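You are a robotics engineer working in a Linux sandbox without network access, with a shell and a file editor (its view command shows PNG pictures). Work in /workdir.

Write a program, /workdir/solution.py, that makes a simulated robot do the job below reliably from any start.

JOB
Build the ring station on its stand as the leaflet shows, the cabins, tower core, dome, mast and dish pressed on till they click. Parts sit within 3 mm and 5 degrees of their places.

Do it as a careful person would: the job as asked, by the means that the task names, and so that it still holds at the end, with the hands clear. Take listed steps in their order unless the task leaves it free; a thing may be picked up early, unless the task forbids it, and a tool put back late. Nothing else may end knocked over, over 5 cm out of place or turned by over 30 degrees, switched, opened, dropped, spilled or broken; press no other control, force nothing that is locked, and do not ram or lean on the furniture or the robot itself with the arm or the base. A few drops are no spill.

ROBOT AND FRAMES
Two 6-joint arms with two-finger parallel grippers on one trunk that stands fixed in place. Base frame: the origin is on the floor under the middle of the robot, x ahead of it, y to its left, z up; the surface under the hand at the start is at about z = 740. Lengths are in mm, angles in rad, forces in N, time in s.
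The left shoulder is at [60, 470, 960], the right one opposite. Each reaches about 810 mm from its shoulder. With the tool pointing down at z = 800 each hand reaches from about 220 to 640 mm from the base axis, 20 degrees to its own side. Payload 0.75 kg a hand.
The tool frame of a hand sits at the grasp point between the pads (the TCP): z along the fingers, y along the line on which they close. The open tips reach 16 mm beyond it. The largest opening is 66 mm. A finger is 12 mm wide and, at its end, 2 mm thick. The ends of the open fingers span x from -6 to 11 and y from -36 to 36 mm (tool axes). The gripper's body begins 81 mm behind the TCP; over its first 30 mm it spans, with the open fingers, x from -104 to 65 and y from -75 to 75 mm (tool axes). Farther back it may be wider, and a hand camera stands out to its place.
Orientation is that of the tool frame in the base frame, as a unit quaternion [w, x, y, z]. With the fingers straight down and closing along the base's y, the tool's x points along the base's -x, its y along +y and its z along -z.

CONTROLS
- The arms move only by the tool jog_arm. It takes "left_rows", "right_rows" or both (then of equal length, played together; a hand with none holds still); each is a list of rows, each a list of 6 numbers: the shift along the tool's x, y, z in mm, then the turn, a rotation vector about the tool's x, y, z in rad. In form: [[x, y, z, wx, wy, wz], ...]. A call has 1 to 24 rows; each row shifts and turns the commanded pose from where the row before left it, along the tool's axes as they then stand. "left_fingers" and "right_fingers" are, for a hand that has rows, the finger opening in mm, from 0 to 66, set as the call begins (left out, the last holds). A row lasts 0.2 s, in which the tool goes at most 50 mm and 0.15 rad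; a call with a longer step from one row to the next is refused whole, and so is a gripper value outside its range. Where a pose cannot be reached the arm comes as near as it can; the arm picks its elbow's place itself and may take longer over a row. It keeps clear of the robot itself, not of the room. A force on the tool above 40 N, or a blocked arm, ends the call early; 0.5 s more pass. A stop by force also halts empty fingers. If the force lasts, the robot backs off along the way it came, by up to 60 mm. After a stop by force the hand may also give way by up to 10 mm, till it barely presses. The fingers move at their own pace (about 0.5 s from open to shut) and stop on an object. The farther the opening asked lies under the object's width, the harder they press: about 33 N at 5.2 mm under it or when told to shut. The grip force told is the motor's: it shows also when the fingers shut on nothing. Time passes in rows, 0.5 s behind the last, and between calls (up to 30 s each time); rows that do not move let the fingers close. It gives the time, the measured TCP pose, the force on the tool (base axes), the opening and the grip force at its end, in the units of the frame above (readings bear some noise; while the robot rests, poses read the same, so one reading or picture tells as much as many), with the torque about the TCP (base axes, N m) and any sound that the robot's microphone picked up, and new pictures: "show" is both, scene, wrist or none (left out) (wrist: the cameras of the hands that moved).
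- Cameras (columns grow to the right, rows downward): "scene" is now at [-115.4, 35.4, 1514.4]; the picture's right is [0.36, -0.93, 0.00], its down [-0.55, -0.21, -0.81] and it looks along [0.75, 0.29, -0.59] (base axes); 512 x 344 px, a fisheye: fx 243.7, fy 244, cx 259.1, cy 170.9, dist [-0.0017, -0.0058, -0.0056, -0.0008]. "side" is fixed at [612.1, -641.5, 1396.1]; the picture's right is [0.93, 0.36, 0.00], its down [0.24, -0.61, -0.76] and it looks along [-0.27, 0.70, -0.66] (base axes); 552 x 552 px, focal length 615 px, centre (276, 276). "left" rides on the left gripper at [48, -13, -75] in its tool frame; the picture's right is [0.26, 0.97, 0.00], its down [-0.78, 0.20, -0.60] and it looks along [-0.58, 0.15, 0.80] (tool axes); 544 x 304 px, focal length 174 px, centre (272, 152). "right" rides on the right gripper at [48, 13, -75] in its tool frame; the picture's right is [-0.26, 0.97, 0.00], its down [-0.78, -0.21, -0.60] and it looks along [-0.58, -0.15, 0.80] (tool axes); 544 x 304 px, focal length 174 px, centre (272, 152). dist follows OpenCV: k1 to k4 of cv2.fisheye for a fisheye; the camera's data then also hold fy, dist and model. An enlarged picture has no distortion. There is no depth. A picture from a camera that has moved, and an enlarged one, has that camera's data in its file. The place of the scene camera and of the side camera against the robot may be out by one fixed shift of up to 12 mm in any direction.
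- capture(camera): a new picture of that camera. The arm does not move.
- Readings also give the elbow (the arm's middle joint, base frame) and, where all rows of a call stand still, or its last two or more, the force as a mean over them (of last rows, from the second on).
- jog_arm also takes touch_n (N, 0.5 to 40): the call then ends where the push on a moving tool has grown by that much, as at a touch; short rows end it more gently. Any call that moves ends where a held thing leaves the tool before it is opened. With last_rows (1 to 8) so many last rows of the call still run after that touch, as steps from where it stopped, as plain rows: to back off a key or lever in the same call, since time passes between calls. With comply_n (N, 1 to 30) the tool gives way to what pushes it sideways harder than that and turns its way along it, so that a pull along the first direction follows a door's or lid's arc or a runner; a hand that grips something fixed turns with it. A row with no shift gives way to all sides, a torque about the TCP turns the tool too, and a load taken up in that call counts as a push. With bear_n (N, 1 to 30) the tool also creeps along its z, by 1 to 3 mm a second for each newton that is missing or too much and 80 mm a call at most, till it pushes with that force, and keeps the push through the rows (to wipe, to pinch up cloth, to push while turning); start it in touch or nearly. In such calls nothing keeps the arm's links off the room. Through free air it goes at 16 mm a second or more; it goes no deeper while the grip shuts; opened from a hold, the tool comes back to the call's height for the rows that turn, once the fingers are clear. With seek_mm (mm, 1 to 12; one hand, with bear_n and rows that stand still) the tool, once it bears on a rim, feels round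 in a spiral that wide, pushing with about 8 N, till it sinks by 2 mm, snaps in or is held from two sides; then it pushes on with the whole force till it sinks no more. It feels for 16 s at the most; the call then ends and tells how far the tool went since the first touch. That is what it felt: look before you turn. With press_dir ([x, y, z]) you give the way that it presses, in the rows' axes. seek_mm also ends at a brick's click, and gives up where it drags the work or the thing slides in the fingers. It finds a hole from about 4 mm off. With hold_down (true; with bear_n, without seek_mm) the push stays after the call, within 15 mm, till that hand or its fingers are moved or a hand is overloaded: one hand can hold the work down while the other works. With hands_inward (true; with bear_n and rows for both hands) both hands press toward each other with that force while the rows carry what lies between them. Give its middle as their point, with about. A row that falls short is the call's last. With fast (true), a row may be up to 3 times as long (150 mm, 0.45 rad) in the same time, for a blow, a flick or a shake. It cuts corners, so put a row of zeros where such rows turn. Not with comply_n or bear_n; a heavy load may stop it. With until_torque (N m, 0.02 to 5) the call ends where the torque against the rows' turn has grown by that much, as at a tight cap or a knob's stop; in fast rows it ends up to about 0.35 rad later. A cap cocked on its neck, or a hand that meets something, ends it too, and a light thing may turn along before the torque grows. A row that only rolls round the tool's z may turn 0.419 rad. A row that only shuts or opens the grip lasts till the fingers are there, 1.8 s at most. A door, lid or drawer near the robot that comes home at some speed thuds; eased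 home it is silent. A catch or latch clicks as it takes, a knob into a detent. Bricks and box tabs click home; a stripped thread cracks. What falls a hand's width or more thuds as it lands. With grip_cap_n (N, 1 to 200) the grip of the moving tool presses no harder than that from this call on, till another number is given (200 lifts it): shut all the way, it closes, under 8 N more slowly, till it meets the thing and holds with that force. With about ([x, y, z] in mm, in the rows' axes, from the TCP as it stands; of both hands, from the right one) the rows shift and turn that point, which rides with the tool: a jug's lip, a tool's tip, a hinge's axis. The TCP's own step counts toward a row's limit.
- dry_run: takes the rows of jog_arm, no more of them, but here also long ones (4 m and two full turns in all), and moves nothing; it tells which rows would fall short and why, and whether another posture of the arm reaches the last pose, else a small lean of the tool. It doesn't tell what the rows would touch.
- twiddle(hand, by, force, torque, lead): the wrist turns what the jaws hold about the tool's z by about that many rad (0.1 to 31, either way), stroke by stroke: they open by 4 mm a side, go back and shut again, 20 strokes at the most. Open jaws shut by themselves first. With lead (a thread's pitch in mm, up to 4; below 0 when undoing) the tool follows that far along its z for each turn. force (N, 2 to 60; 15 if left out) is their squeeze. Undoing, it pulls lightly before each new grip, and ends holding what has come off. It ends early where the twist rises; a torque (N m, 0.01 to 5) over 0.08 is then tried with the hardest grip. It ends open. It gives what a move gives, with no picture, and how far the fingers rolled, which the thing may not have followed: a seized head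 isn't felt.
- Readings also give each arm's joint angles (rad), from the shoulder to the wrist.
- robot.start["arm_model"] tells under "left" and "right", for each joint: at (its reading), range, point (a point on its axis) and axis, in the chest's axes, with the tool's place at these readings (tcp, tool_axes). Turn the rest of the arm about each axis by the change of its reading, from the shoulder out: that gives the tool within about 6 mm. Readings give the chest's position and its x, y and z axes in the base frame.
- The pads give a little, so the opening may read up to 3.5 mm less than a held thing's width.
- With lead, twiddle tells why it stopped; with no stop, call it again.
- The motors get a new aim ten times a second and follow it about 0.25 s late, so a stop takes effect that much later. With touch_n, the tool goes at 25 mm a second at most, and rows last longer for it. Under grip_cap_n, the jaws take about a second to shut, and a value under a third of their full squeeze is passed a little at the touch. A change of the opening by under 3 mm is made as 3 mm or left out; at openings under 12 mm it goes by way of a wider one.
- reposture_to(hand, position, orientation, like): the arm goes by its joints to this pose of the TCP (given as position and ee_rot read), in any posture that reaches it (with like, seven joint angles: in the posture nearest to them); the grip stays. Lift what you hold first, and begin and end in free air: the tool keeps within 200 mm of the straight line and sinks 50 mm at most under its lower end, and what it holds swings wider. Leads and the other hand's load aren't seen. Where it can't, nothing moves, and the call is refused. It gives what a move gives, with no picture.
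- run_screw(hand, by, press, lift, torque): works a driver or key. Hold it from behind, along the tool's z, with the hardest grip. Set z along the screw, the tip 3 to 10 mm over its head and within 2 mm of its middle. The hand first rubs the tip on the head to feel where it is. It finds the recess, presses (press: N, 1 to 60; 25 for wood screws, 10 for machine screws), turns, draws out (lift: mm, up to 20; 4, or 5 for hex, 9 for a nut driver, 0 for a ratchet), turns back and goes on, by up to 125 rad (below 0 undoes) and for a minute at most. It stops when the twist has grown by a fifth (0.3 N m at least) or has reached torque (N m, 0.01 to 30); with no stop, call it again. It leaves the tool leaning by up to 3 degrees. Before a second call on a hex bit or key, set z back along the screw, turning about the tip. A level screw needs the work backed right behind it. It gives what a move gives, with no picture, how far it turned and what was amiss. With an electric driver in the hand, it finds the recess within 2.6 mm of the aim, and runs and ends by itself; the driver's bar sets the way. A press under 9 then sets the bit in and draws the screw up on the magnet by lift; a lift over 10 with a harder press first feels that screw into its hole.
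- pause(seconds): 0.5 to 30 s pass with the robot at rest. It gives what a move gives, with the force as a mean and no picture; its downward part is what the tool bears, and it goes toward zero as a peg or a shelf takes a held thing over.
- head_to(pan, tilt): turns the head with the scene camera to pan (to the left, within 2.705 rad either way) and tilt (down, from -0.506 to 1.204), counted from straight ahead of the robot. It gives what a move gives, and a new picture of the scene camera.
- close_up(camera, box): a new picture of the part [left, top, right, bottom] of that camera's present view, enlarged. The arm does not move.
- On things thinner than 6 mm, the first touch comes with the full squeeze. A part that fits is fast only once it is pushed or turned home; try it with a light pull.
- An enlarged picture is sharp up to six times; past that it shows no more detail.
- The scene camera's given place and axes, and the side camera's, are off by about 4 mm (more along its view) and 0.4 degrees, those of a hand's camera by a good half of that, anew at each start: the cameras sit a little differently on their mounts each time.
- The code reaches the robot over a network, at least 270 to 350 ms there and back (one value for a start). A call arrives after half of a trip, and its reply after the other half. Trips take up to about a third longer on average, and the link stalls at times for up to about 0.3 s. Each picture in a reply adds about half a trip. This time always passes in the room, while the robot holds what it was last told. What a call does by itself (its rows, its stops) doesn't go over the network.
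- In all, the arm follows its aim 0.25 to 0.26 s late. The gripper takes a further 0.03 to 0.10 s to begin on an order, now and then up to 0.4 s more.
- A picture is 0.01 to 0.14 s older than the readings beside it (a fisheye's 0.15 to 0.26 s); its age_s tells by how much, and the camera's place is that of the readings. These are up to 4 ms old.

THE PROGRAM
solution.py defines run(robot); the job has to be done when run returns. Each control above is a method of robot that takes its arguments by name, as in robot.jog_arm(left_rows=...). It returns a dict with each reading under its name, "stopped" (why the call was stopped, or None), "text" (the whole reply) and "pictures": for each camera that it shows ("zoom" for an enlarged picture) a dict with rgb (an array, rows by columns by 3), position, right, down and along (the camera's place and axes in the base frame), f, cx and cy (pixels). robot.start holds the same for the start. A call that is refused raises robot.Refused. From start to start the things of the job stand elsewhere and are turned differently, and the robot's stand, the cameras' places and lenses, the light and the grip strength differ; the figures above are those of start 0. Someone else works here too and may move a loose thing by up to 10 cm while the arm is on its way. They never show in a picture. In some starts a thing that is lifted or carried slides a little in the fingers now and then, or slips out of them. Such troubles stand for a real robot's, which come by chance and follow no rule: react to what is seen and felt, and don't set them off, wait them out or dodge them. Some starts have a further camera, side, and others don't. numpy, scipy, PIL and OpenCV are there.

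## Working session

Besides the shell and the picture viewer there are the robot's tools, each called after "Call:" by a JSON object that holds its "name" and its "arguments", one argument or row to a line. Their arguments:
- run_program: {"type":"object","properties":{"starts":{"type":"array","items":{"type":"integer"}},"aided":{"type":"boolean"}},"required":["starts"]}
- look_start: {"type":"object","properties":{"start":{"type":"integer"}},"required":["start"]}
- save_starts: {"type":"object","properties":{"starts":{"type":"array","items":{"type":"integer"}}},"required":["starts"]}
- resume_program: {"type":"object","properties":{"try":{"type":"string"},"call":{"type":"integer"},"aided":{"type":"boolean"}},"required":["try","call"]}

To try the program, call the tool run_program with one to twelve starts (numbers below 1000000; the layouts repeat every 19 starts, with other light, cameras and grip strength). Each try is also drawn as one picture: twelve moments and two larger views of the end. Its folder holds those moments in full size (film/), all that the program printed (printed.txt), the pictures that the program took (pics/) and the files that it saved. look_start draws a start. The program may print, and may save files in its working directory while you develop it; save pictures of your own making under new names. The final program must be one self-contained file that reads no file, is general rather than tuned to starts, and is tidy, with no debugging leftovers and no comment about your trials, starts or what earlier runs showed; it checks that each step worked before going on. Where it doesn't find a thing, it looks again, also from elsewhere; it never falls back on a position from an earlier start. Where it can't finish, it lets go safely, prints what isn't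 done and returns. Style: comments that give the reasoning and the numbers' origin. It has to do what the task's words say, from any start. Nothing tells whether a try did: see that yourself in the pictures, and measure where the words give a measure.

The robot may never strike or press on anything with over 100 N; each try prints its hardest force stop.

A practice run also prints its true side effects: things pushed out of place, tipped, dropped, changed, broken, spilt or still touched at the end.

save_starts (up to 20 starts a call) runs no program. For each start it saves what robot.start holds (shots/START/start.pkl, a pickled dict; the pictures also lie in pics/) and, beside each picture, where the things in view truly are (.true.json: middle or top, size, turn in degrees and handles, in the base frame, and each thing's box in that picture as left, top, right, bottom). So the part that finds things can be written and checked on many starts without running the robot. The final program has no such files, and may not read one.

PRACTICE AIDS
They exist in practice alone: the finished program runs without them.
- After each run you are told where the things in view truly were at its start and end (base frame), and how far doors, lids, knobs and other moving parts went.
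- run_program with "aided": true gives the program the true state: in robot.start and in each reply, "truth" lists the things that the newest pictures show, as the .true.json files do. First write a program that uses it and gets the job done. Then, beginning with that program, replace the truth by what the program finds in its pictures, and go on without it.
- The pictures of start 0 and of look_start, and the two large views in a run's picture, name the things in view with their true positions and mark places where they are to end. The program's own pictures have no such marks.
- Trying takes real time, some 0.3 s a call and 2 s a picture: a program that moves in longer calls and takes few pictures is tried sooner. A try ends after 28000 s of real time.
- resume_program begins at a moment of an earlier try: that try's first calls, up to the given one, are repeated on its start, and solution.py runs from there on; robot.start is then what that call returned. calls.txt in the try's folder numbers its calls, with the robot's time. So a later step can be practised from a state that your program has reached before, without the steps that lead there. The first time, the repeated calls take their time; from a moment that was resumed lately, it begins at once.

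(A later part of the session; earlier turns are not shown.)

```bash
cd /workdir; cat src/g_job.py; cat src/h_build.py
```

```text
from f_plan import *

# ---------------------------------------------------------------------------------------------
# Moving about, and calibrating the arms
# ---------------------------------------------------------------------------------------------

PARKED = {'left': shift(200, 520, 1100) @ DOWN, 'right': shift(200, -560, 1100) @ DOWN}     # out of the head's view


def say(*words):
    pass


class Held:
    """A part in a hand: thing.T is stale, and P is the part's pose in the tool's frame."""

    def __init__(self, thing, grasp):
        self.thing, self.kind, self.width, self.P = thing, thing.kind, grasp.width, inv(grasp.G)


class Workplace:
    def __init__(self, robot):
        self.robot, self.scene = robot, Scene(robot)
        self.arms = [Arm(robot, 'left'), Arm(robot, 'right')]
        self.sightings, self.stand_poses = [], []

    def skyline(self):
        """The height that clears the station and the upright panels, wherever they may have been moved to."""
        return TABLE + max(85, self.scene.station.ends[..., 2].max()) + 15

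    def lowest(self, arm, T):
        P = np.r_[CORNERS, [TIP + (0, y, 0) for y in (-arm.opening / 2, arm.opening / 2)]]
        if arm.held:
            P = np.r_[P, carry(arm.held.P, arm.held.kind.skin[::10])]
        return carry(T, P)[:, 2].min()

    def travel(self, arm, T, opening=None):
        """Up over the skyline, across and down to T, going higher if the leaflet is in the way."""
        for other in self.arms:
            if other is not arm and T is not PARKED[arm.name]:
                self.park(other)
        ends, arm.parked = (arm.tool(), T), False
        space = Space(self.scene) if self.scene.stand else None
        step = apart(*ends)
        near = int(norm(step[:3]) < 60 and norm(step[3:]) < .3)
        for height in (0,) * near + tuple(self.skyline() + np.array([0, 25, 50, 80, 120, 170])):
            high = [arm.joints_for(arm.within_reach(shift(0, 0, max(0, height - self.lowest(arm, E))) @ E)) for E in ends]
            way = [arm.tool(q) for q in np.linspace(*high, 12)]
            if height and min(self.lowest(arm, W) for W in way) < self.skyline() - 12:
                continue
            gaps = [space.gap(W, 0, 66, False) for W in way] if space else [50]
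            if min(gaps) >= min(20, gaps[0] - 2, gaps[-1] - 2):
                break
        arm.follow([high[0], high[1], arm.joints_for(arm.within_reach(T))], opening=opening)

    def park(self, arm):
        if not arm.parked:
            self.travel(arm, PARKED[arm.name])
            arm.parked = True

    def clear_view(self):
        for arm in self.arms:
            self.park(arm)

    def viewpoints(self, arm, count):
        """Poses from which to look at the stand, chosen one by one to tell most about the joints' offsets."""
        dice, space, stand = np.random.default_rng(1), Space(self.scene), self.scene.stand.T
        sight = arm.eye[:3, :3] @ unit(np.array([0, -.4, 1]))        # above the fingers in the picture
        tools = []
        for _ in range(2500):
            R = turn(np.r_[dice.uniform(-.8, .8, 2), 0]) @ (about_z(dice.uniform(-PI, PI)) @ DOWN)[:3, :3]
            T = pose(R, stand[:3, 3] + 45 * UP - R @ (arm.eye[:3, 3] + sight * dice.uniform(190, 330)))
            if (R @ sight)[2] < -.55 and len(tools) < 120 and arm.strain(T) < 2:
                if self.lowest(arm, T) > self.skyline() + 25 and space.gap(T, 0, 66, False) > 35:
                    tools.append(T)
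        gains = []
        for T in tools:
            q, S = arm.joints_for(T), inv(T) @ stand
            moved = [inv(arm.tool(q + d[:6]) @ shift(*d[6:9])) @ stand @ shift(*d[9:11], 0) @ about_z(d[11]) for d in np.eye(12) * 1e-4]
            J = np.array([apart(S, M) for M in moved]).T * 1e4
            far = norm(S[:3, 3]) / 200
            gains.append(J.T @ inv(doubt_from(stand, T, .4, .2) + doubt(stand, .3 * far ** 2, .15 * far)) @ J)
        known, chosen = np.diag(np.r_[OFFSET_SIZE, 8, 8, .02] ** -2), []
        for _ in range(min(count, len(tools))):
            k = max(set(range(len(tools))) - set(chosen), key=lambda k: np.linalg.slogdet(known + gains[k])[1])
            known = known + gains[k]
            chosen.append(k)
        route, q = [], arm.q
        while chosen:
            k = min(chosen, key=lambda k: np.abs(arm.joints_for(tools[k]) - q).max())
            chosen.remove(k)
            route.append(tools[k])
            q = arm.joints_for(tools[k])
        return route

    def solve_offsets(self):
        """Least squares over all sightings: each arm's offsets, the head camera's slip, and the stand's poses."""
        def stands(x):
            return [shift(*x[18:20] + d[:2], 0) @ T @ about_z(d[2]) for T, d in zip(self.stand_poses, x[20:].reshape(-1, 3))]

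        def misfit(x):
            for arm, part in zip(self.arms, x[:18].reshape(2, 9)):
                arm.offset, arm.reach = part[:6], part[6:]
            poses = stands(x)
            return np.concatenate([x / size] + [weight @ apart(S, inv(arm.tool(q)) @ poses[k]) for arm, q, S, weight, k in self.sightings])
        size = np.r_[OFFSET_SIZE, OFFSET_SIZE, 10, 10, np.tile([1.5, 1.5, .01], len(self.stand_poses))]
        x = least_squares(misfit, np.zeros(len(size)), x_scale=size, loss='soft_l1', f_scale=2).x
        r = misfit(x)[len(x):]
        self.scene.correct_slip(np.r_[x[18:20] - self.head_shift, 0])
        self.head_shift, self.scene.stand.T = x[18:20], stands(x)[-1]
        return np.sqrt(np.mean(r ** 2)) if len(r) else 0

    head_shift = np.zeros(2)

    def calibrate(self, arm):
        """Looks at the stand from several sides. If it was moved meanwhile, the views are taken anew."""
        scene = self.scene
        for attempt in range(4):
            before, first = scene.stand_seen(), len(self.sightings)
            self.stand_poses.append(shift(*-self.head_shift, 0) @ before)
            scene.stand.T = before
            for T in self.viewpoints(arm, 7):
                self.travel(arm, T, 66)
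                if arm.eye is arm.eye_read:
                    arm.find_eye()
                rough = len(self.sightings) - first < 2
                view = arm.look(scene.stand.points(), 1.7 if rough else 1.2)
                cov = doubt_from(scene.stand.T, view.tool, *((8, 3) if rough else (3, 1.5))) + doubt(scene.stand.T, 3, 1)
                fit = locate(scene.station, view, scene.stand.T, cov, 55 if rough else 25, rad([-8, -4, 0, 4, 8] if rough else [-3, 0, 3]))
                fit = Fit(scene.station, [view], fit.T, cov)
                say('calibrate', arm.name, 'match %.2f' % fit.match, apart(scene.stand.T, fit.T) * (1, 1, 1, 57, 57, 57))
                if fit.match > .55:
                    weight = np.linalg.cholesky(inv(4 * fit.cov + doubt_from(fit.T, view.tool, .4, .2))).T
                    self.sightings.append((arm, view.q, inv(view.tool) @ fit.T, weight, len(self.stand_poses) - 1))
                    misfit = self.solve_offsets()
            self.park(arm)
            moved = apart(shift(*self.head_shift, 0) @ self.stand_poses[-1], scene.stand_seen())
            say('stand moved', moved, 'misfit', misfit, np.degrees(arm.offset), arm.reach, scene.slip, arm.eye[:3, 3] - arm.eye_read[:3, 3])
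            if norm(moved[:2]) < 4 and len(self.sightings) - first >= 4:
                return
            del self.sightings[first:]
            self.solve_offsets()
        raise Trouble(f'the {arm.name} arm could not be calibrated')


# The expected size of the six joints' offsets (rad) and of the hand's own shift (mm).
OFFSET_SIZE = np.r_[rad([1.5, 1, 1, 3, 2.5, 2.5]), 1.5, 1.5, 2.5]
from g_job import *

# ---------------------------------------------------------------------------------------------
# Taking parts and fitting them
# ---------------------------------------------------------------------------------------------

# How far above its place each kind first meets its pegs or its hole.
ENTRY = dict(segment=19, cabin=9, core=14, deck=19, dome=9, mast=9, dish=7, panel=12)
CLICKING = ('cabin', 'core', 'dome', 'mast', 'dish')


def ball(centre, radius):
    return centre + radius * np.r_[EYE, -EYE]


class Builder(Workplace):
    def __init__(self, robot):
        super().__init__(robot)
        self.planner = Planner(self.scene, self.arms)

    def others(self, thing):
        return [(self.scene.station, self.scene.stand.T)] + [(t.kind.shape, t.T) for t in self.scene.trays + self.scene.loose
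                                                              if t is not thing and norm(t.centre - thing.centre) < t.kind.radius + 110]

    def inspect(self, arm, thing):
        """Finds a loose part exactly with the hand's camera; False if it is not about where it was seen."""
        kind = thing.kind
        view = arm.look(np.r_[thing.points(), ball(thing.centre, kind.radius * .6 + 12)], 1.25).variant(cover=self.others(thing))
        cov = doubt(thing.T, (4, 4, 2), (6, 6, 8))
        fit = locate(kind.shape, view, thing.T, cov, 10, rad([-10, 0, 10]))
        fit = Fit(kind.shape, [view], fit.T, cov)
        say('inspect', kind.name, 'match %.2f rim %.2f' % (fit.match, fit.rim), carry(fit.T, kind.middle) - thing.centre, 'tilt %.1f' % np.degrees(angle(fit.T[:3, 2], UP)), show=(view, [(kind.shape, fit.T)]))
        if fit.match < .5:
            return False
        thing.T = fit.T
        return True

    def look_pose(self, arm, T, space):
        """Backed off from a grasp, so that the part shows above the fingers in the picture."""
        for lift in (0, 20, 40, 70, 110):
            L = arm.within_reach(shift(0, 0, lift) @ T @ shift(0, 0, -75))
            if space.gap(L, 0, 66, False) > 15 and self.lowest(arm, L) > TABLE + 45:
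                break
        return L

    def pick(self, plan, places):
        """Looks at the part, plans again with what shows, and takes it. Gives the plan that was used."""
        arm, thing = plan.arm, plan.thing
        for _ in range(3):
            planned = plan.source @ plan.grasp.skew @ plan.grasp.G
            self.travel(arm, self.look_pose(arm, planned, Space(self.scene)), 66)
            if not self.inspect(arm, thing):
                self.scene.loose.remove(thing)
                raise Trouble(f'the {thing.kind.name} is not where it was')
            plan = self.planner.plan([thing], places, [arm])
            if plan is None:
                raise Trouble(f'no way to take the {thing.kind.name}')
            T = plan.source @ plan.grasp.skew @ plan.grasp.G
            change = apart(planned, T)
            if norm(change[:3]) < 25 and norm(change[3:]) < .5:
                break
        grasp = plan.grasp
        say('pick', arm.name, thing.kind.name, 'cost %.1f' % plan.cost, 'lean %.0f' % np.degrees(angle(T[:3, 2], -UP)), 'width', grasp.width, carry(T, TIP))
        arm.line(arm.within_reach(shift(0, 0, 24) @ T), 20, opening=grasp.opening)
        arm.settle(shift(0, 0, 18) @ T, TIP, (.8, .8, 3, .02, .02, .02))
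        arm.line(shift(0, 0, 1.5) @ T, 6)
        arm.settle(T, TIP, (.7, .7, .6, .02, .02, .02), 3)
        say('at grasp', arm.miss(T, TIP) * (1, 1, 1, 57, 57, 57))
        arm.grip(0)
        say('gripped', arm.opening, arm.reply[arm.name + '_gripper_force'])
        if not -4 < arm.opening - grasp.width < 2.5:
            thing.failed.append((arm, grasp))
            self.let_go(arm, grasp.opening)
            raise Trouble(f'the {thing.kind.name} was not caught')
        self.scene.loose.remove(thing)
        arm.held = Held(thing, grasp)
        arm.held.P = inv(arm.tool()) @ plan.source @ grasp.skew
        arm.rise(35, 10)
        return plan

    def let_go(self, arm, opening, lift=40):
        arm.grip(opening)
        arm.held = None
        arm.rise(lift, 12)

    def still_held(self, arm):
        if arm.opening < arm.held.width - 4 or arm.opening < 1:
            name, arm.held = arm.held.kind.name, None
            raise Trouble(f'the {name} slipped out')

    def see_held(self, arm, view, mm, degrees):
        """Measures how the part sits in the fingers. The pads leave it little freedom but to slide and swing between them."""
        held = arm.held
        cov = doubt(held.P, (mm, .4, mm), (min(degrees, 1.5), degrees, min(degrees, 1.5)))
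        inside = view.variant(arm.eye)
        fit = Fit(held.kind.shape, [inside], held.P, cov)
        say('held', 'match %.2f' % fit.match, doubt(held.P, 1, 57)[0, 0] * np.kron(np.eye(2), held.P[:3, :3]) @ apart(held.P, fit.T) * (1, 1, 1, 57, 57, 57), 'sd', np.sqrt(np.diag(fit.cov)) * (1, 1, 1, 57, 57, 57))
        if fit.match > .4:
            held.P = fit.T
        return fit

    def see_station(self, arm, view, T, mm, degrees):
        cover = [(arm.held.kind.shape, view.tool @ arm.held.P)] if arm.held else []
        cov = doubt(T, (mm, mm, .7), (.15, .15, degrees)) + doubt_from(T, view.tool, .6, .25)
        fit = Fit(self.scene.station, [view.variant(cover=cover)], T, cov)
        say('station', 'match %.2f n %d' % (fit.match, fit.count), apart(T, fit.T) * (1, 1, 1, 57, 57, 57), show=(view.variant(cover=cover), [(self.scene.station, fit.T)]) if not cover else (view, [(self.scene.station, fit.T)] + cover))
        return fit

    def fit_in(self, arm, plan):
        """Brings the held part over its place, lines it up by sight, and lowers it onto its pegs."""
        scene, held, kind = self.scene, arm.held, arm.held.kind
        entry = ENTRY[kind.name]
        place = inv(scene.stand.T) @ plan.target        # the place, at the heading that suits the hand

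        def tool_at(stand, height):
            return stand @ shift(0, 0, height) @ place @ inv(held.P)
        high = max(entry + 25, self.skyline() - 15 - carry(plan.target, kind.skin)[:, 2].min())
        self.travel(arm, tool_at(scene.stand.T, high))
        self.still_held(arm)
        self.see_held(arm, arm.look(carry(arm.tool() @ held.P, kind.skin), 1.4), 2.5, 4)
        view = arm.look(scene.stand.points(), 1.1)
        fit = self.see_station(arm, view, scene.stand.T, 3, 1.5)
        if fit.match < .5:
            raise Trouble('the stand is not where it was')
        stand = fit.T
        scene.stand.T = level(stand)
        arm.line(tool_at(stand, entry + 9), 12)
        for height in (4, 2.5, 2.5, 2.5):
            foot = held.P[:3, 3]
            arm.settle(tool_at(stand, entry + height), foot, (.25, .25, 1, .008, .008, .3 / min(kind.radius, 50)))
            self.still_held(arm)
            view = arm.look(np.r_[carry(arm.tool() @ held.P, kind.skin), ball(carry(stand @ place, entry * UP), 30)], 1.15)
            self.see_held(arm, view, 1, 1.5)
            stand = self.see_station(arm, view, stand, 1, .7).T
            miss = arm.miss(tool_at(stand, entry + height), held.P[:3, 3])
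            say('miss', miss * (1, 1, 1, 57, 57, 57))
            if norm(miss[:2]) < .45 and norm(miss[3:5]) < .02 and (kind.symmetry == ROUND or abs(miss[5]) * kind.radius < .6):
                break
        for height in (entry - 3, 1.5):
            arm.line(tool_at(stand, height), 2.5)
            say('lowered', height, arm.miss(tool_at(stand, height), held.P[:3, 3]) * (1, 1, 1, 57, 57, 57), arm.force)
        if kind.name in CLICKING:
            for force in (10, 20, 30):
                arm.jog([[0] * 6] * 8, bear_n=force, press_dir=(arm.tool()[:3, :3].T @ -UP).tolist())
                arm.lose_aim()
                say('pressed', force, arm.miss(tool_at(stand, 0), held.P[:3, 3]) * (1, 1, 1, 57, 57, 57), arm.force)
                if 'click' in arm.reply['text']:
                    break
        else:
            arm.line(tool_at(stand, -.5), 2.5)
            say('lowered', arm.miss(tool_at(stand, 0), held.P[:3, 3]) * (1, 1, 1, 57, 57, 57), arm.force)
        self.let_go(arm, min(held.width + 2 * PLAY, 66), 45)
        view = arm.look(np.r_[carry(stand @ place, kind.skin), ball(carry(stand @ place, kind.middle), 45)], 1.2)
        stand = self.see_station(arm, view.variant(cover=[(kind.shape, stand @ place)]), stand, 2, 1).T
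        fit = Fit(kind.shape, [view.variant(cover=[(scene.station, stand)])], stand @ place, doubt(stand @ place, (1.5, 1.5, 5), 3))
        say('placed', kind.name, 'match %.2f' % fit.match, apart(stand @ place, fit.T) * (1, 1, 1, 57, 57, 57), show=(view, [(kind.shape, fit.T)]))
        scene.stand.T = level(stand)
        scene.add_built(kind, plan.place)

    def set_down(self, arm, target):
        held = arm.held
        self.travel(arm, shift(0, 0, 30) @ target @ inv(held.P))
        self.still_held(arm)
        self.see_held(arm, arm.look(carry(arm.tool() @ held.P, held.kind.skin), 1.4), 2.5, 4)
        T = target @ inv(held.P)
        arm.line(shift(0, 0, 8) @ T, 8)
        arm.settle(shift(0, 0, 5) @ T, held.P[:3, 3], (2, 2, 1.5, .015, .015, .05), 2)
        arm.line(shift(0, 0, -.5) @ T, 3)
        held.thing.T = arm.tool() @ held.P
        self.scene.loose.append(held.thing)
        self.let_go(arm, min(held.width + 2 * PLAY, 66))

    def open_places(self, name, places):
        return [p for p in places if not any(t.kind.name == name and norm(t.T[:3, 3] - p[:3, 3]) < 10 for t in self.scene.built)]

    def prepare(self):
        self.clear_view()
        self.scene.first_survey()
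        for arm in self.arms:
            self.calibrate(arm)

    def build(self):
        for name, places in STEPS:
            troubles = 0
            while self.open_places(name, places) and troubles < 3:
                try:
                    self.checkpoint(name)
                    free = self.open_places(name, places)
                    plan = self.planner.plan([t for t in self.scene.loose if t.kind.name == name], free)
                    if plan is None:
                        raise Trouble(f'no way to fit the {name}')
                    plan = self.pick(plan, free)
                    if plan.place is None:
                        self.set_down(plan.arm, plan.target)
                    else:
                        self.fit_in(plan.arm, plan)
                except Trouble as trouble:
                    say('TROUBLE', trouble)
                    troubles += 1
                    if any(arm.held for arm in self.arms):
                        return
                    self.clear_view()
                    self.scene.survey()

    def checkpoint(self, name):
        pass
```

```bash
cd /workdir; cat src/c_vis.py; cat src/b_models.py
```

```text
from b_models import *

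# ---------------------------------------------------------------------------------------------
# Fitting a known solid to pictures by its edges
# ---------------------------------------------------------------------------------------------


class View:
    """An undistorted picture, its lens, and where its camera stood."""

    def __init__(self, data):
        self.rgb = data['rgb']
        self.h, self.w = self.rgb.shape[:2]
        self.f, self.c = float(data['f']), np.array([data['cx'], data['cy']], float) - .5
        R = Rotation.from_matrix(np.c_[data['right'], data['down'], data['along']]).as_matrix()
        self.camera = pose(R, data['position'])
        self.cover = np.zeros((0, 3, 3))       # triangles (camera frame) that may hide what is fitted
        self.kept = {}

    def variant(self, camera=None, cover=()):
        """The same picture, with its camera given in another frame or with more things in the way."""
        v = object.__new__(View)
        v.__dict__.update(self.__dict__)
        v.camera = self.camera if camera is None else camera
        v.cover = np.concatenate([self.cover] + [carry(inv(v.camera) @ T, shape.tris) for shape, T in cover])
        return v

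    def with_picture(self, rgb, f, c):
        v = self.variant()
        v.rgb, (v.h, v.w), v.f, v.c, v.kept = rgb, rgb.shape[:2], f, c, {}
        return v

    def around(self, point, radius):
        """The piece of the picture that shows everything within radius mm of a point."""
        r = radius * self.f / norm(point - self.camera[:3, 3]) + 12
        u = self.project(point)
        lo = np.clip(u - r, 0, (self.w - 24, self.h - 24)).astype(int)
        hi = np.maximum(u + r, lo + 24).astype(int)
        return self.with_picture(self.rgb[lo[1]:hi[1], lo[0]:hi[0]], self.f, self.c - lo)

    def pixel(self, C):
        return C[..., :2] / np.maximum(C[..., 2:], 1.) * self.f + self.c

    def project(self, P):
        return self.pixel(carry(inv(self.camera), P))

    def on_level(self, uv, z):
        """The points at height z that these pixels show."""
        uv = np.asarray(uv, float)
        ray = np.concatenate([(uv - self.c) / self.f, np.ones_like(uv[..., :1])], -1) @ self.camera[:3, :3].T
        return self.camera[:3, 3] + ray * (z - self.camera[2, 3]) / ray[..., 2:]

    def silhouette(self, shape, T):
        mask = np.zeros((self.h, self.w), np.uint8)
        for corners in self.project(carry(T, shape.tris)):
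            cv2.fillConvexPoly(mask, np.round(corners * 8).astype(np.int32), 1, shift=3)
        return mask

    def once(self, key, make):
        if key not in self.kept:
            self.kept[key] = make()

    def slopes(self, blur):
        def make():
            I = cv2.GaussianBlur(self.rgb.astype(np.float32), (0, 0), blur)
            level = cv2.blur(I, (int(20 * blur),) * 2) + 40      # contrast counts alike in light and shade
            return [cv2.Sobel(I, cv2.CV_32F, a, 1 - a, scale=1 / 8) / level for a in (1, 0)]
        return self.once(('slopes', blur), make)

    def chroma(self):
        def make():
            L = np.log(cv2.GaussianBlur(self.rgb.astype(np.float32), (0, 0), 1) + 8)
            return L[..., 0] - L[..., 2], L[..., 1] - (L[..., 0] + L[..., 2]) / 2
        return self.once('chroma', make)

    def likeness(self, paint):
        """For each pixel, from 0 to 1, how well it has that colour."""
        def make():
            (a, b), (a0, b0, da, db) = self.chroma(), TINTS[paint]
            return 1 / (1 + (((a - a0) / da) ** 2 + ((b - b0) / db) ** 2) ** 2)
        return self.once(('likeness', paint), make)

    def edge_map(self, paint, way):
        """At a quarter of the size: how much there is an edge with that colour behind it.

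        way counts the edge's outward normal in sixteenths of a turn; from 16 on, either side will do."""
        def plain():
            gx, gy = self.slopes(1.5)
            g = norm(gx * c + gy * s, axis=2) - 1.5 * norm(gy * c - gx * s, axis=2)
            return np.maximum(g, 0) / (np.maximum(g, 0) + .02)

        def make():
            g = self.once(('plain', way % 8), plain)
            if paint:
                like = self.likeness(paint)
                g = g * (.25 + .75 * np.max([np.roll(like, (round(d * s), round(d * c)), (0, 1))
                                             for d in ((3,) if way < 16 else (3, -3))], 0))
            g = cv2.dilate(g.astype(np.float32), np.ones((6, 6)))
            return cv2.resize(g, (self.w // 4, self.h // 4), interpolation=cv2.INTER_AREA)
        c, s = np.float32([np.cos(way * PI / 8), np.sin(way * PI / 8)])
        return self.once(('map', paint, way), make)


def hidden(P, tris):
    """Which of the points (camera frame) lie behind one of the triangles."""
    out = np.zeros(len(P), bool)
    N = np.cross(tris[:, 1] - tris[:, 0], tris[:, 2] - tris[:, 0])
    D = (N * tris[:, 0]).sum(1)
    keep = (D < -1e-9) & (tris[:, :, 2].min(1) > 1)
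    tris, N, D = tris[keep], N[keep], D[keep]
    uv = (P[:, :2] / P[:, 2:]).astype(np.float32)
    tv = (tris[:, :, :2] / tris[:, :, 2:]).astype(np.float32)
    lo, hi = tv.min(1), tv.max(1)
    i, j = np.nonzero((uv[:, :1] >= lo[:, 0]) & (uv[:, :1] <= hi[:, 0]) &
                      (uv[:, 1:] >= lo[:, 1]) & (uv[:, 1:] <= hi[:, 1]))
    a = tv[j] - uv[i, None]
    b = np.roll(a, -1, 1)
    inside = (a[..., 0] * b[..., 1] - a[..., 1] * b[..., 0] <= 0).all(1)
    i, j = i[inside], j[inside]
    out[i[((N[j] * P[i]).sum(1) - D[j]) / norm(N[j], axis=1) < -.1]] = True
    return out


class Contour:
    """Points along the edges that a view should show of a shape at T."""

    def __init__(self, shape, T, view, most=500):
        self.view, self.T = view, inv(view.camera) @ T
        R = self.T[:3, :3]
        E = carry(self.T, shape.ends)
        front = (shape.normals @ R.T * E.mean(1)[:, None]).sum(2) < 0
        outline = front[:, 0] != front[:, 1]
        uv = view.pixel(E)
        use = np.nonzero((outline | shape.sharp & front.any(1)) & (E[:, :, 2].min(1) > 5) &
                         (uv.max(1) > 0).all(1) & (uv.min(1) < (view.w, view.h)).all(1))[0]
        run = np.r_[0, np.cumsum(np.minimum(norm(uv[use, 1] - uv[use, 0], axis=1), 2000))]
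        s = np.arange(1, run[-1], max(2.5, run[-1] / most))
        k = np.searchsorted(run, s, 'right') - 1
        e, t = use[k], (s - run[k]) / (run[k + 1] - run[k])
        D = shape.ends[e, 1] - shape.ends[e, 0]
        P = shape.ends[e, 0] + t[:, None] * D
        C = carry(self.T, P)
        u = view.pixel(C)
        ok = (u > 3).all(1) & (u < (view.w - 4, view.h - 4)).all(1)
        ok[ok] = ~hidden(C[ok], np.r_[carry(self.T, shape.tris), view.cover])
        self.share = ok.mean() if len(ok) else 0.
        e, D, self.P, self.C, self.u = e[ok], D[ok], P[ok], C[ok], u[ok]
        self.edge, self.part = e, t[ok]
        self.outline, self.paint = outline[e], shape.paint[e]
        d = unit(view.pixel(self.C + .01 * unit(D) @ R.T) - self.u)
        n = np.c_[-d[:, 1], d[:, 0]]
        outward = view.pixel(self.C + .01 * shape.normals[e].sum(1) @ R.T) - self.u
        self.n = n * np.where((outward * n).sum(1, keepdims=True) < 0, -1, 1)

    def pull(self):
        """How the points move along their normals (pixels) with a nudge of the shape."""
        z = self.C[:, 2:]
        g = np.c_[self.n, -(self.n * self.C[:, :2]).sum(1, keepdims=True) / z] * self.view.f / z @ self.T[:3, :3]
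        return np.c_[g, np.cross(self.P, g)]

    def steps(self, reach, blur):
        """The colour steps that lie on the normals: the offsets searched, and each step's place and strength."""
        step = blur / 2
        t = np.arange(-np.ceil(reach / step) - 1, np.ceil(reach / step) + 2) * step
        line = self.u[:, None] + t[:, None] * self.n[:, None]
        along = np.c_[self.n[:, 1], -self.n[:, 0]][:, None]
        X, Y = (sum(sample(g, line + s * blur * along) for s in (-1.5, 0, 1.5)) / 3 for g in self.view.slopes(blur))
        nx, ny = self.n.T[:, :, None, None]
        g, skew = norm(X * nx + Y * ny, axis=2), norm(X * ny - Y * nx, axis=2)
        a, b, c = g[:, :-2], g[:, 1:-1], g[:, 2:]
        peak = (b > a) & (b >= c)
        place = t[1:-1] + step * .5 * (a - c) / np.minimum(a - 2 * b + c, -1e-9) * peak
        strength = np.maximum(b - 2 * skew[:, 1:-1], 0) * blur * peak
        strength = strength / (strength + .02) * (strength > .005)
        # Glare can take a part's colour away, so the wrong colour inside only weakens an outline.
        for paint in set(self.paint) - {0}:
            i = (self.paint == paint) & self.outline
            if i.any():
                inside = line[i, 1:-1] - (1 + 1.5 * blur) * self.n[i, None]
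                strength[i] *= .4 + .6 * sample(self.view.likeness(paint), inside)
        return t[1:-1], place, strength


def sample(image, uv):
    return cv2.remap(image, uv.astype(np.float32), None, cv2.INTER_LINEAR)


def sweep(shape, T, view, reach):
    """Slides the shape's picture by up to reach pixels; gives the best match's score and pose."""
    c = Contour(shape, T, view, 300)
    if len(c.u) < 10:
        return 0., T
    r = int(reach / 4) + 1
    ways = np.round(np.arctan2(c.n[:, 1], c.n[:, 0]) / (PI / 8)).astype(int) % 16
    ways = np.where(c.outline, ways, 16 + ways % 8)
    maps = {key: np.pad(view.edge_map(*key), r + 1) for key in set(zip(c.paint, ways))}
    S = np.zeros((2 * r + 1, 2 * r + 1), np.float32)
    for (x, y), paint, way in zip((c.u // 4).astype(int) + 1, c.paint, ways):
        S += maps[paint, way][y:y + 2 * r + 1, x:x + 2 * r + 1]
    y, x = np.unravel_index(S.argmax(), S.shape)
    middle = c.C.mean(0)
    move = np.array([x - r, y - r, 0]) * 4 / view.f * middle[2]
    return S.max() / (len(c.u) + 10), shift(*view.camera[:3, :3] @ move) @ T


class Fit:
    """The pose of a shape that best explains some views, beginning at start and drawn toward prior.

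    T is the pose and cov its covariance; match is the share of the expected edges that were found,
    and rim that share for the outline alone."""

    # Search length (pixels), blur, number of starts, and the widths within which edges count.
    ROUNDS = [(20, 2., 24, (7, 5, 3.5, 2.5)), (12, 1.4, 24, (3.5, 2.5, 1.7)), (7, 1., 16, (2, 1.4, 1)), (4, 1., 1, (1, .8))]

    def __init__(self, shape, views, prior, cov, start=None, first=0):
        self.T, self.cov = prior if start is None else start, cov
        self.match = self.rim = self.count = self.score = 0
        dice = np.random.default_rng(0)
        for reach, blur, starts, widths in self.ROUNDS[first:]:
            seen = [c for c in (Contour(shape, self.T, v) for v in views) if len(c.u) >= 8]
            if not seen:
                self.match = self.rim = 0
                return
            J = np.concatenate([c.pull() for c in seen])
            found = [c.steps(reach, blur) for c in seen]
            t, place, strength = found[0][0], *(np.concatenate([f[k] for f in found]) for k in (1, 2))
            # Neighbouring points err alike, so a view counts as 40 points, each good to
            # 0.3 pixel in the picture and 0.12 mm in the model.
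            worth = np.concatenate([np.full(len(c.u), min(1, 40 / len(c.u))) for c in seen])
            noise = .3 ** 2 + np.concatenate([.12 * c.view.f / c.C[:, 2] for c in seen]) ** 2
            JJ = (J[:, :, None] * J[:, None]).reshape(-1, 36)
            W, home, rows = inv(cov), apart(self.T, prior), np.arange(len(J))
            X = dice.multivariate_normal(np.zeros(6), inv(W + JJ.mean(0).reshape(6, 6) * 40 / reach ** 2), starts)
            X[0] = 0
            for w in widths:
                bell = np.exp(-.5 * (np.subtract.outer(t, t) / w) ** 2)
                L = strength ** 2 @ bell
                target = (strength ** 2 * place) @ bell / (L + 1e-12)
                for _ in range(5):
                    k = np.clip(np.round((X @ J.T - t[0]) / (t[1] - t[0])).astype(int), 0, len(t) - 1)
                    like = L[rows, k]
                    weight = like / (like + .05) * worth / (noise + w * w / 9)
                    H = (weight @ JJ).reshape(-1, 6, 6) + W
                    X = np.linalg.solve(H, ((weight * target[rows, k]) @ J + W @ home)[..., None])[..., 0]
            score = 4 * np.log1p(like / .05) @ worth - .5 * np.einsum('ki,ij,kj->k', X - home, W, X - home)
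            best = score.argmax()
            self.T, self.cov, self.score = nudge(self.T, X[best]), inv(H[best]), score[best]
            near = np.abs(place - (J @ X[best])[:, None]) < .7 + np.sqrt(noise)[:, None]
            hit, outline = np.minimum((strength * near).max(1) * 2.5, 1), np.concatenate([c.outline for c in seen])
            self.match, self.rim, self.count = hit.mean(), hit[outline].sum() / (outline.sum() + 1), len(J)


def locate(shape, view, T, cov, mm, turns=(0,)):
    """The best fit within about mm of T, trying it turned about the vertical by each of turns."""
    middle = carry(T, shape.ends.mean((0, 1)))
    reach = min(mm * view.f / norm(middle - view.camera[:3, 3]), 300)
    tries = [sweep(shape, shift(*middle) @ about_z(a) @ shift(*-middle) @ T, view, reach) for a in turns]
    fits = []
    for _, found in sorted(tries, key=lambda t: -t[0])[:3]:
        # The sweep keeps the distance; sliding along the line of sight restores the height instead.
        there = carry(found @ inv(T), middle)
        found = shift(*np.clip(view.on_level(view.project(there), middle[2]) - there, -mm, mm)) @ found
        fits.append(Fit(shape, [view], found, cov))
    return max(fits, key=lambda f: f.score)


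def mosaic(pictures, f=1000.):
    """One large view from enlarged pictures that one camera took without moving."""
    views = [View(p) for p in pictures]
    corners = np.array([(np.array(p) - v.c) / v.f * f for v in views for p in ((0, 0), (v.w - 1, v.h - 1))])
    c = -corners.min(0)
    size = tuple((corners.max(0) + c).astype(int))
    total, weight = 0, 1e-6
    for v in views:
        k = f / v.f
        A = np.c_[np.eye(2) * k, c - k * v.c]
        # Each picture has its own exposure; a wide blend keeps the seams from looking like edges.
        rim = np.minimum.outer(*(np.minimum(np.arange(n), np.arange(n)[::-1]) for n in (v.h, v.w))).astype(np.float32)
        w = cv2.warpAffine(rim, A, size)[..., None] ** 2
        total, weight = total + w * cv2.warpAffine(v.rgb, A, size, flags=cv2.INTER_CUBIC), weight + w
    return views[0].with_picture((total / weight).astype(np.uint8), f, c)
from a_geo import *

# A colour as log(red / blue) and log(green / sqrt(red blue)), which shade leaves alone, and how far
# each may stray with the light and the camera's cast.
GREY, WHITE, ORANGE, BLUE, RED, YELLOW, NAVY, SLATE = range(1, 9)
TINTS = {GREY: (-.1, 0, .27, .12), WHITE: (0, 0, .25, .12), ORANGE: (1.55, .1, .7, .22), BLUE: (-1.35, 0, .6, .25),
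         RED: (1.2, -.5, .8, .3), YELLOW: (1.5, .52, .75, .22), NAVY: (-.6, -.17, .6, .14), SLATE: (-.42, .04, .25, .12)}
#DEV
import sys; sys.path.insert(0, '/workdir/src')
def m_stand(p):
    zt=p['zt'];z0=zt-p['th'];a=p['aw'];hub=p['hub'];x0,x1,w=p['x0'],p['x1'],p['pw']
    xa=np.sqrt(hub**2-a*a)
    arm=prism([(xa,-a),(x0,-a),(x0,a),(xa,a)],z0,zt)
    arm=arm.without(lambda m:(m[:,0]>x0-.01)|((m[:,0]<xa+.01)&(np.abs(m[:,1])<a-.01)))
    pad=prism([(x0,-w),(x1,-w),(x1,w),(x0,w),(x0,a),(x0,-a)],zt-p['pth'],zt)
    pad=pad.without(lambda m:(m[:,0]<x0+.01)&(np.abs(m[:,1])<a-.01))
    peg=lathe([(p['pr'],zt),(p['pr'],p['pz']),(p['pr']-p['pc'],p['ptop'])],16)
    arm=arm+pad+join(peg.at(shift(p['px'],s*p['py'],0)) for s in(1,-1))
    s0,s1,sw,sz=p['s0'],p['s1'],p['sw'],p['sz']
    slot=block(s0,s1,-sw,sw,zt,sz)+mark(rectangle(p['m0'],p['m1'],-p['mw'],p['mw'],sz))
    H=lathe([(hub,z0),(hub,zt)],64).without(lambda m:np.abs(m[:,:2]).min(1)<a)
    return (join(arm.at(about_z(k*PI/2)) for k in range(4))+slot+slot.at(about_z(PI))+H
        +lathe([(p['cr'],zt),(p['cr'],p['ctop']-p['cc']),(p['cr']-p['cc'],p['ctop'])],24)
        +lathe([(p['dr'],0),(p['dr'],p['dh'])],64)).painted(GREY)
def m_segment(p):
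    ri,ro,A,h=p['ri'],p['ro'],p['A']/80,p['h'];n=20
    a=np.linspace(-A,A,n+1)
    out=[(ro*np.cos(t),ro*np.sin(t)) for t in a]+[(ri*np.cos(t),ri*np.sin(t)) for t in a[::-1]]
    cap=[t for k in range(n) for t in((k,k+1,2*n-k),(k,2*n-k,2*n+1-k))]
    S=prism(out,0,h,cap)
    for s in(1,-1): S=S+mark(circle(p['hr'],h,20)+[p['hx'],s*p['hy'],0])+mark(circle(p['hr'],0,20)+[p['hx'],s*p['hy'],0],-UP)
    for k in(-1.5,-.5,.5,1.5):
        S=S+mark(rectangle(p['w0'],p['w1'],-p['ww'],p['ww'],h)).at(about_z(k*p['wp']/80))
    return S.at(shift(-80,0,0)).painted(WHITE)
def m_cabin(p):
    S=block(-p['l'],p['l'],-p['w'],p['w'],0,p['h'])
    for k in(-1,0,1):
        for s in(1,-1): S=S+wall_mark(k*p['wp']-p['ww'],k*p['wp']+p['ww'],p['w0'],p['w1'],s*(p['w']+.1))
    stud=lathe([(p['sr'],p['h']),(p['sr'],p['top'])],12)
    return (S+join(stud.at(shift(i*p['sx'],j*p['sy'],0)) for i in(-1.5,-.5,.5,1.5) for j in(-.5,.5))).painted(ORANGE)
def m_core(p):
    r,g,c=p['r'],p['g'],p['c']
    pr=[(r,0)]
    for z in(p['g1'],p['g2']): pr+=[(r,z-p['gw']),(g,z-p['gw']+c),(g,z+p['gw']-c),(r,z+p['gw'])]
    pr+=[(r,p['h']),(p['pr'],p['h']),(p['pr'],p['top']-p['pc']),(p['pr']-p['pc'],p['top'])]
    return (lathe(pr,32)+mark(circle(p['hr'],0),-UP)).painted(GREY)
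def m_deck(p):
    r,h=p['r'],p['h']
    return (lathe([(r-p['c'],0),(r,p['c']),(r,p['z1']),(p['r2'],h)],48,smooth=[1,3])+mark(circle(p['hr'],h))+mark(circle(p['hr'],0),-UP)).painted(BLUE)
def m_dome(p):
    a=np.linspace(0,p['amax']/10,9)
    pr=[(p['r'],0)]+[(p['r']*np.cos(t),p['z1']+p['b']*np.sin(t)) for t in a]
    return (lathe(pr,36,smooth=range(1,10))+mark(circle(p['hr'],p['h'],20))+mark(circle(p['br'],0),-UP)).painted(WHITE)
def m_mast(p):
    c=p['c']
    return lathe([(p['br']-c,0),(p['br'],c),(p['br'],p['z1']),(p['fr'],p['z1']),(p['fr'],p['z2']),(p['r'],p['z3']),(p['r'],p['z4']),(p['r2'],p['z5']),(p['tr'],p['z5']),(p['tr'],p['top']-c),(p['tr']-c,p['top'])],24,smooth=[6]).painted(RED)
def m_dish(p):
    return lathe([(p['hr'],0),(p['hr'],p['z1']),(p['r'],p['z2']),(p['r'],p['top']),(p['ri'],p['top']),(2,p['zb']),(p['pr'],p['zb']),(p['pr'],p['pt'])],36,smooth=[5,6]).painted(YELLOW)
def m_panel(p):
    w,t=p['w'],p['t']
    S=block(-w,w,-t,t,p['z0'],p['top'])
    for s in(1,-1):
        for i in(-.5,.5):
            for j in(-1.5,-.5,.5,1.5):
                x=i*p['cx'];z=p['cz']+j*p['cp'];S=S+wall_mark(x-p['cw'],x+p['cw'],z-p['ch'],z+p['ch'],s*(t+.1))
    return S.painted(NAVY)+block(-p['tw'],p['tw'],-p['tt'],p['tt'],0,p['z0']).painted(GREY)
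def m_tray(p):
    x,y,w,h,f=p['x'],p['y'],p['w'],p['h'],5
    S=block(-x,x,-y,y,0,h);S=Shape(S.ends,S.normals,S.sharp,block(-x,x,-y,y,0,f).tris)
    return S+Shape(tris=join([block(-x,w-x,-y,y,0,h),block(x-w,x,-y,y,0,h),block(-x,x,-y,w-y,0,h),block(-x,x,y-w,y,0,h)]).tris)
def m_ring_tray(p): return m_tray(p).painted(SLATE)
def m_tower_tray(p):
    S=m_tray(p)
    for k in 'abc': S=S+lathe([(p[k+'r'],5),(p[k+'r'],p[k+'h'])],16).at(shift(p[k+'x'],p[k+'y'],0))
    S=S+block(-p['mw'],p['mw'],-p['mw'],p['mw'],5,p['mh']).at(shift(p['mx'],p['my'],0))
    for s in(1,-1): S=S+block(-p['pt'],p['pt'],-p['pw'],p['pw'],5,p['ph']).at(shift(p['px'],s*p['py'],0))
    return S.painted(SLATE)
def m_leaflet(p):
    w,b=p['w'],p['b'];N=(-1,0,0)
    S=block(0,4,-w,w,0,p['h'])
    def box(y0,y1,z0,z1): return mark([(-.1,y0,z0),(-.1,y1,z0),(-.1,y1,z1),(-.1,y0,z1)],N)
    S=S+box(b-w,p['y1'],b,p['z1'])+box(p['y2'],w-b,b,p['z1'])
    return S.at(about_y(p['lean']/100))
PAR=dict(
 ring_tray=dict(x=140,y=119.5,w=3,h=9),
 tower_tray=dict(x=130,y=99.5,w=3,h=9,ax=26,ay=50.5,ar=4.7,ah=14.5,bx=-69,by=56,br=4.7,bh=13.5,cx=-69,cy=-57,cr=2.3,ch=11,mx=-84,my=0,mw=8,mh=17,px=97,py=45,pt=7.5,pw=15.6,ph=17.5),
 leaflet=dict(w=212,h=310,b=8.3,y1=-52.5,y2=100.3,z1=96,lean=52.4),
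 stand=dict(zt=48,th=7.55,pth=7.5,aw=8,hub=22,x0=68.15,x1=90.3,pw=22.75,pr=2.45,ptop=67,pz=65.8,pc=1.2,px=80,py=12,s0=34.1,s1=61.85,sw=5.85,sz=60,m0=37.3,m1=58.7,mw=2.6,cr=4.93,ctop=62,cc=1.2,dr=60,dh=9),
 segment=dict(ri=72.2,ro=89.1,A=60.6,h=9.5,hr=2.7,hx=65.2,hy=48.08,w0=77.4,w1=84.2,ww=5.4,wp=16.7),
 cabin=dict(l=20.75,w=9.85,h=17.55,wp=12,ww=3,w0=8.3,w1=13.2,sr=2.4,top=19.2,sx=8,sy=8),
 core=dict(r=14,g=13,c=1,g1=10.5,g2=33.5,gw=2.5,h=44,pr=4.93,top=63,pc=1.2,hr=6.2),
 deck=dict(r=25,h=10,z1=8,r2=22,hr=6.2,c=1),
 dome=dict(r=17,z1=10,b=14,amax=13.8,h=23.5,hr=3.2,br=6.2),
 mast=dict(br=2.4,c=.9,z1=9,fr=7,z2=11,r=4.8,z3=13,z4=31,r2=3.8,z5=35,tr=2.4,top=42),
 dish=dict(hr=7,z1=7,r=18,z2=14,top=18,ri=16.7,zb=11,pr=1.3,pt=17),
 panel=dict(w=16,t=2,z0=20,top=76,tw=10.7,tt=1.5,cx=14.35,cz=48.15,cp=13.66,cw=6.6,ch=6.1))
MK=dict(ring_tray=m_ring_tray,tower_tray=m_tower_tray,leaflet=m_leaflet,stand=m_stand,segment=m_segment,cabin=m_cabin,core=m_core,deck=m_deck,dome=m_dome,mast=m_mast,dish=m_dish,panel=m_panel)
SHAPES={k:MK[k](PAR[k]) for k in MK}
#END
# The head camera resolves about a millimetre, so studs and grooves only blur its matches.
SKETCHES = dict(SHAPES,
                cabin=SHAPES['cabin'].without(lambda m: (m[:, 2] > 17) & (np.abs(m[:, :2]) < (18, 8)).all(1)),
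                core=(lathe([(14, 0), (14, 44), (4.9, 44), (4.9, 63)], 32) + mark(circle(6.2, 0), -UP)).painted(GREY),
                mast=lathe([(2.4, 0), (2.4, 9), (7, 9), (4.8, 13), (4.8, 34), (2.4, 35), (2.4, 42)], 16, range(7)).painted(RED))


def fingers(opening):
    """The two fingers in the tool's frame; only their tapering ends have edges to be fitted."""
    out = Shape()
    for side in (1, -1):
        def section(x0, x1, y0, y1, z):
            return rectangle(x0, x1, *sorted((side * (y0 + opening / 2), side * (y1 + opening / 2))), z)
        knee = section(-19.5, 19.3, 4.9, 24.2, -37)
        end = loft([knee, section(-1.1, 8.4, 0, 2.4, 15.6)], ()).without(lambda m: m[:, 2] < -36)
        end.sharp[:] = False
        root = loft([section(-19, 19, 8, 28, -81), section(-19, 25, 8, 29, -58), section(-17, 22.5, 8, 29, -48), knee], ())
        out = out + end + Shape(tris=root.tris)
    return out
```

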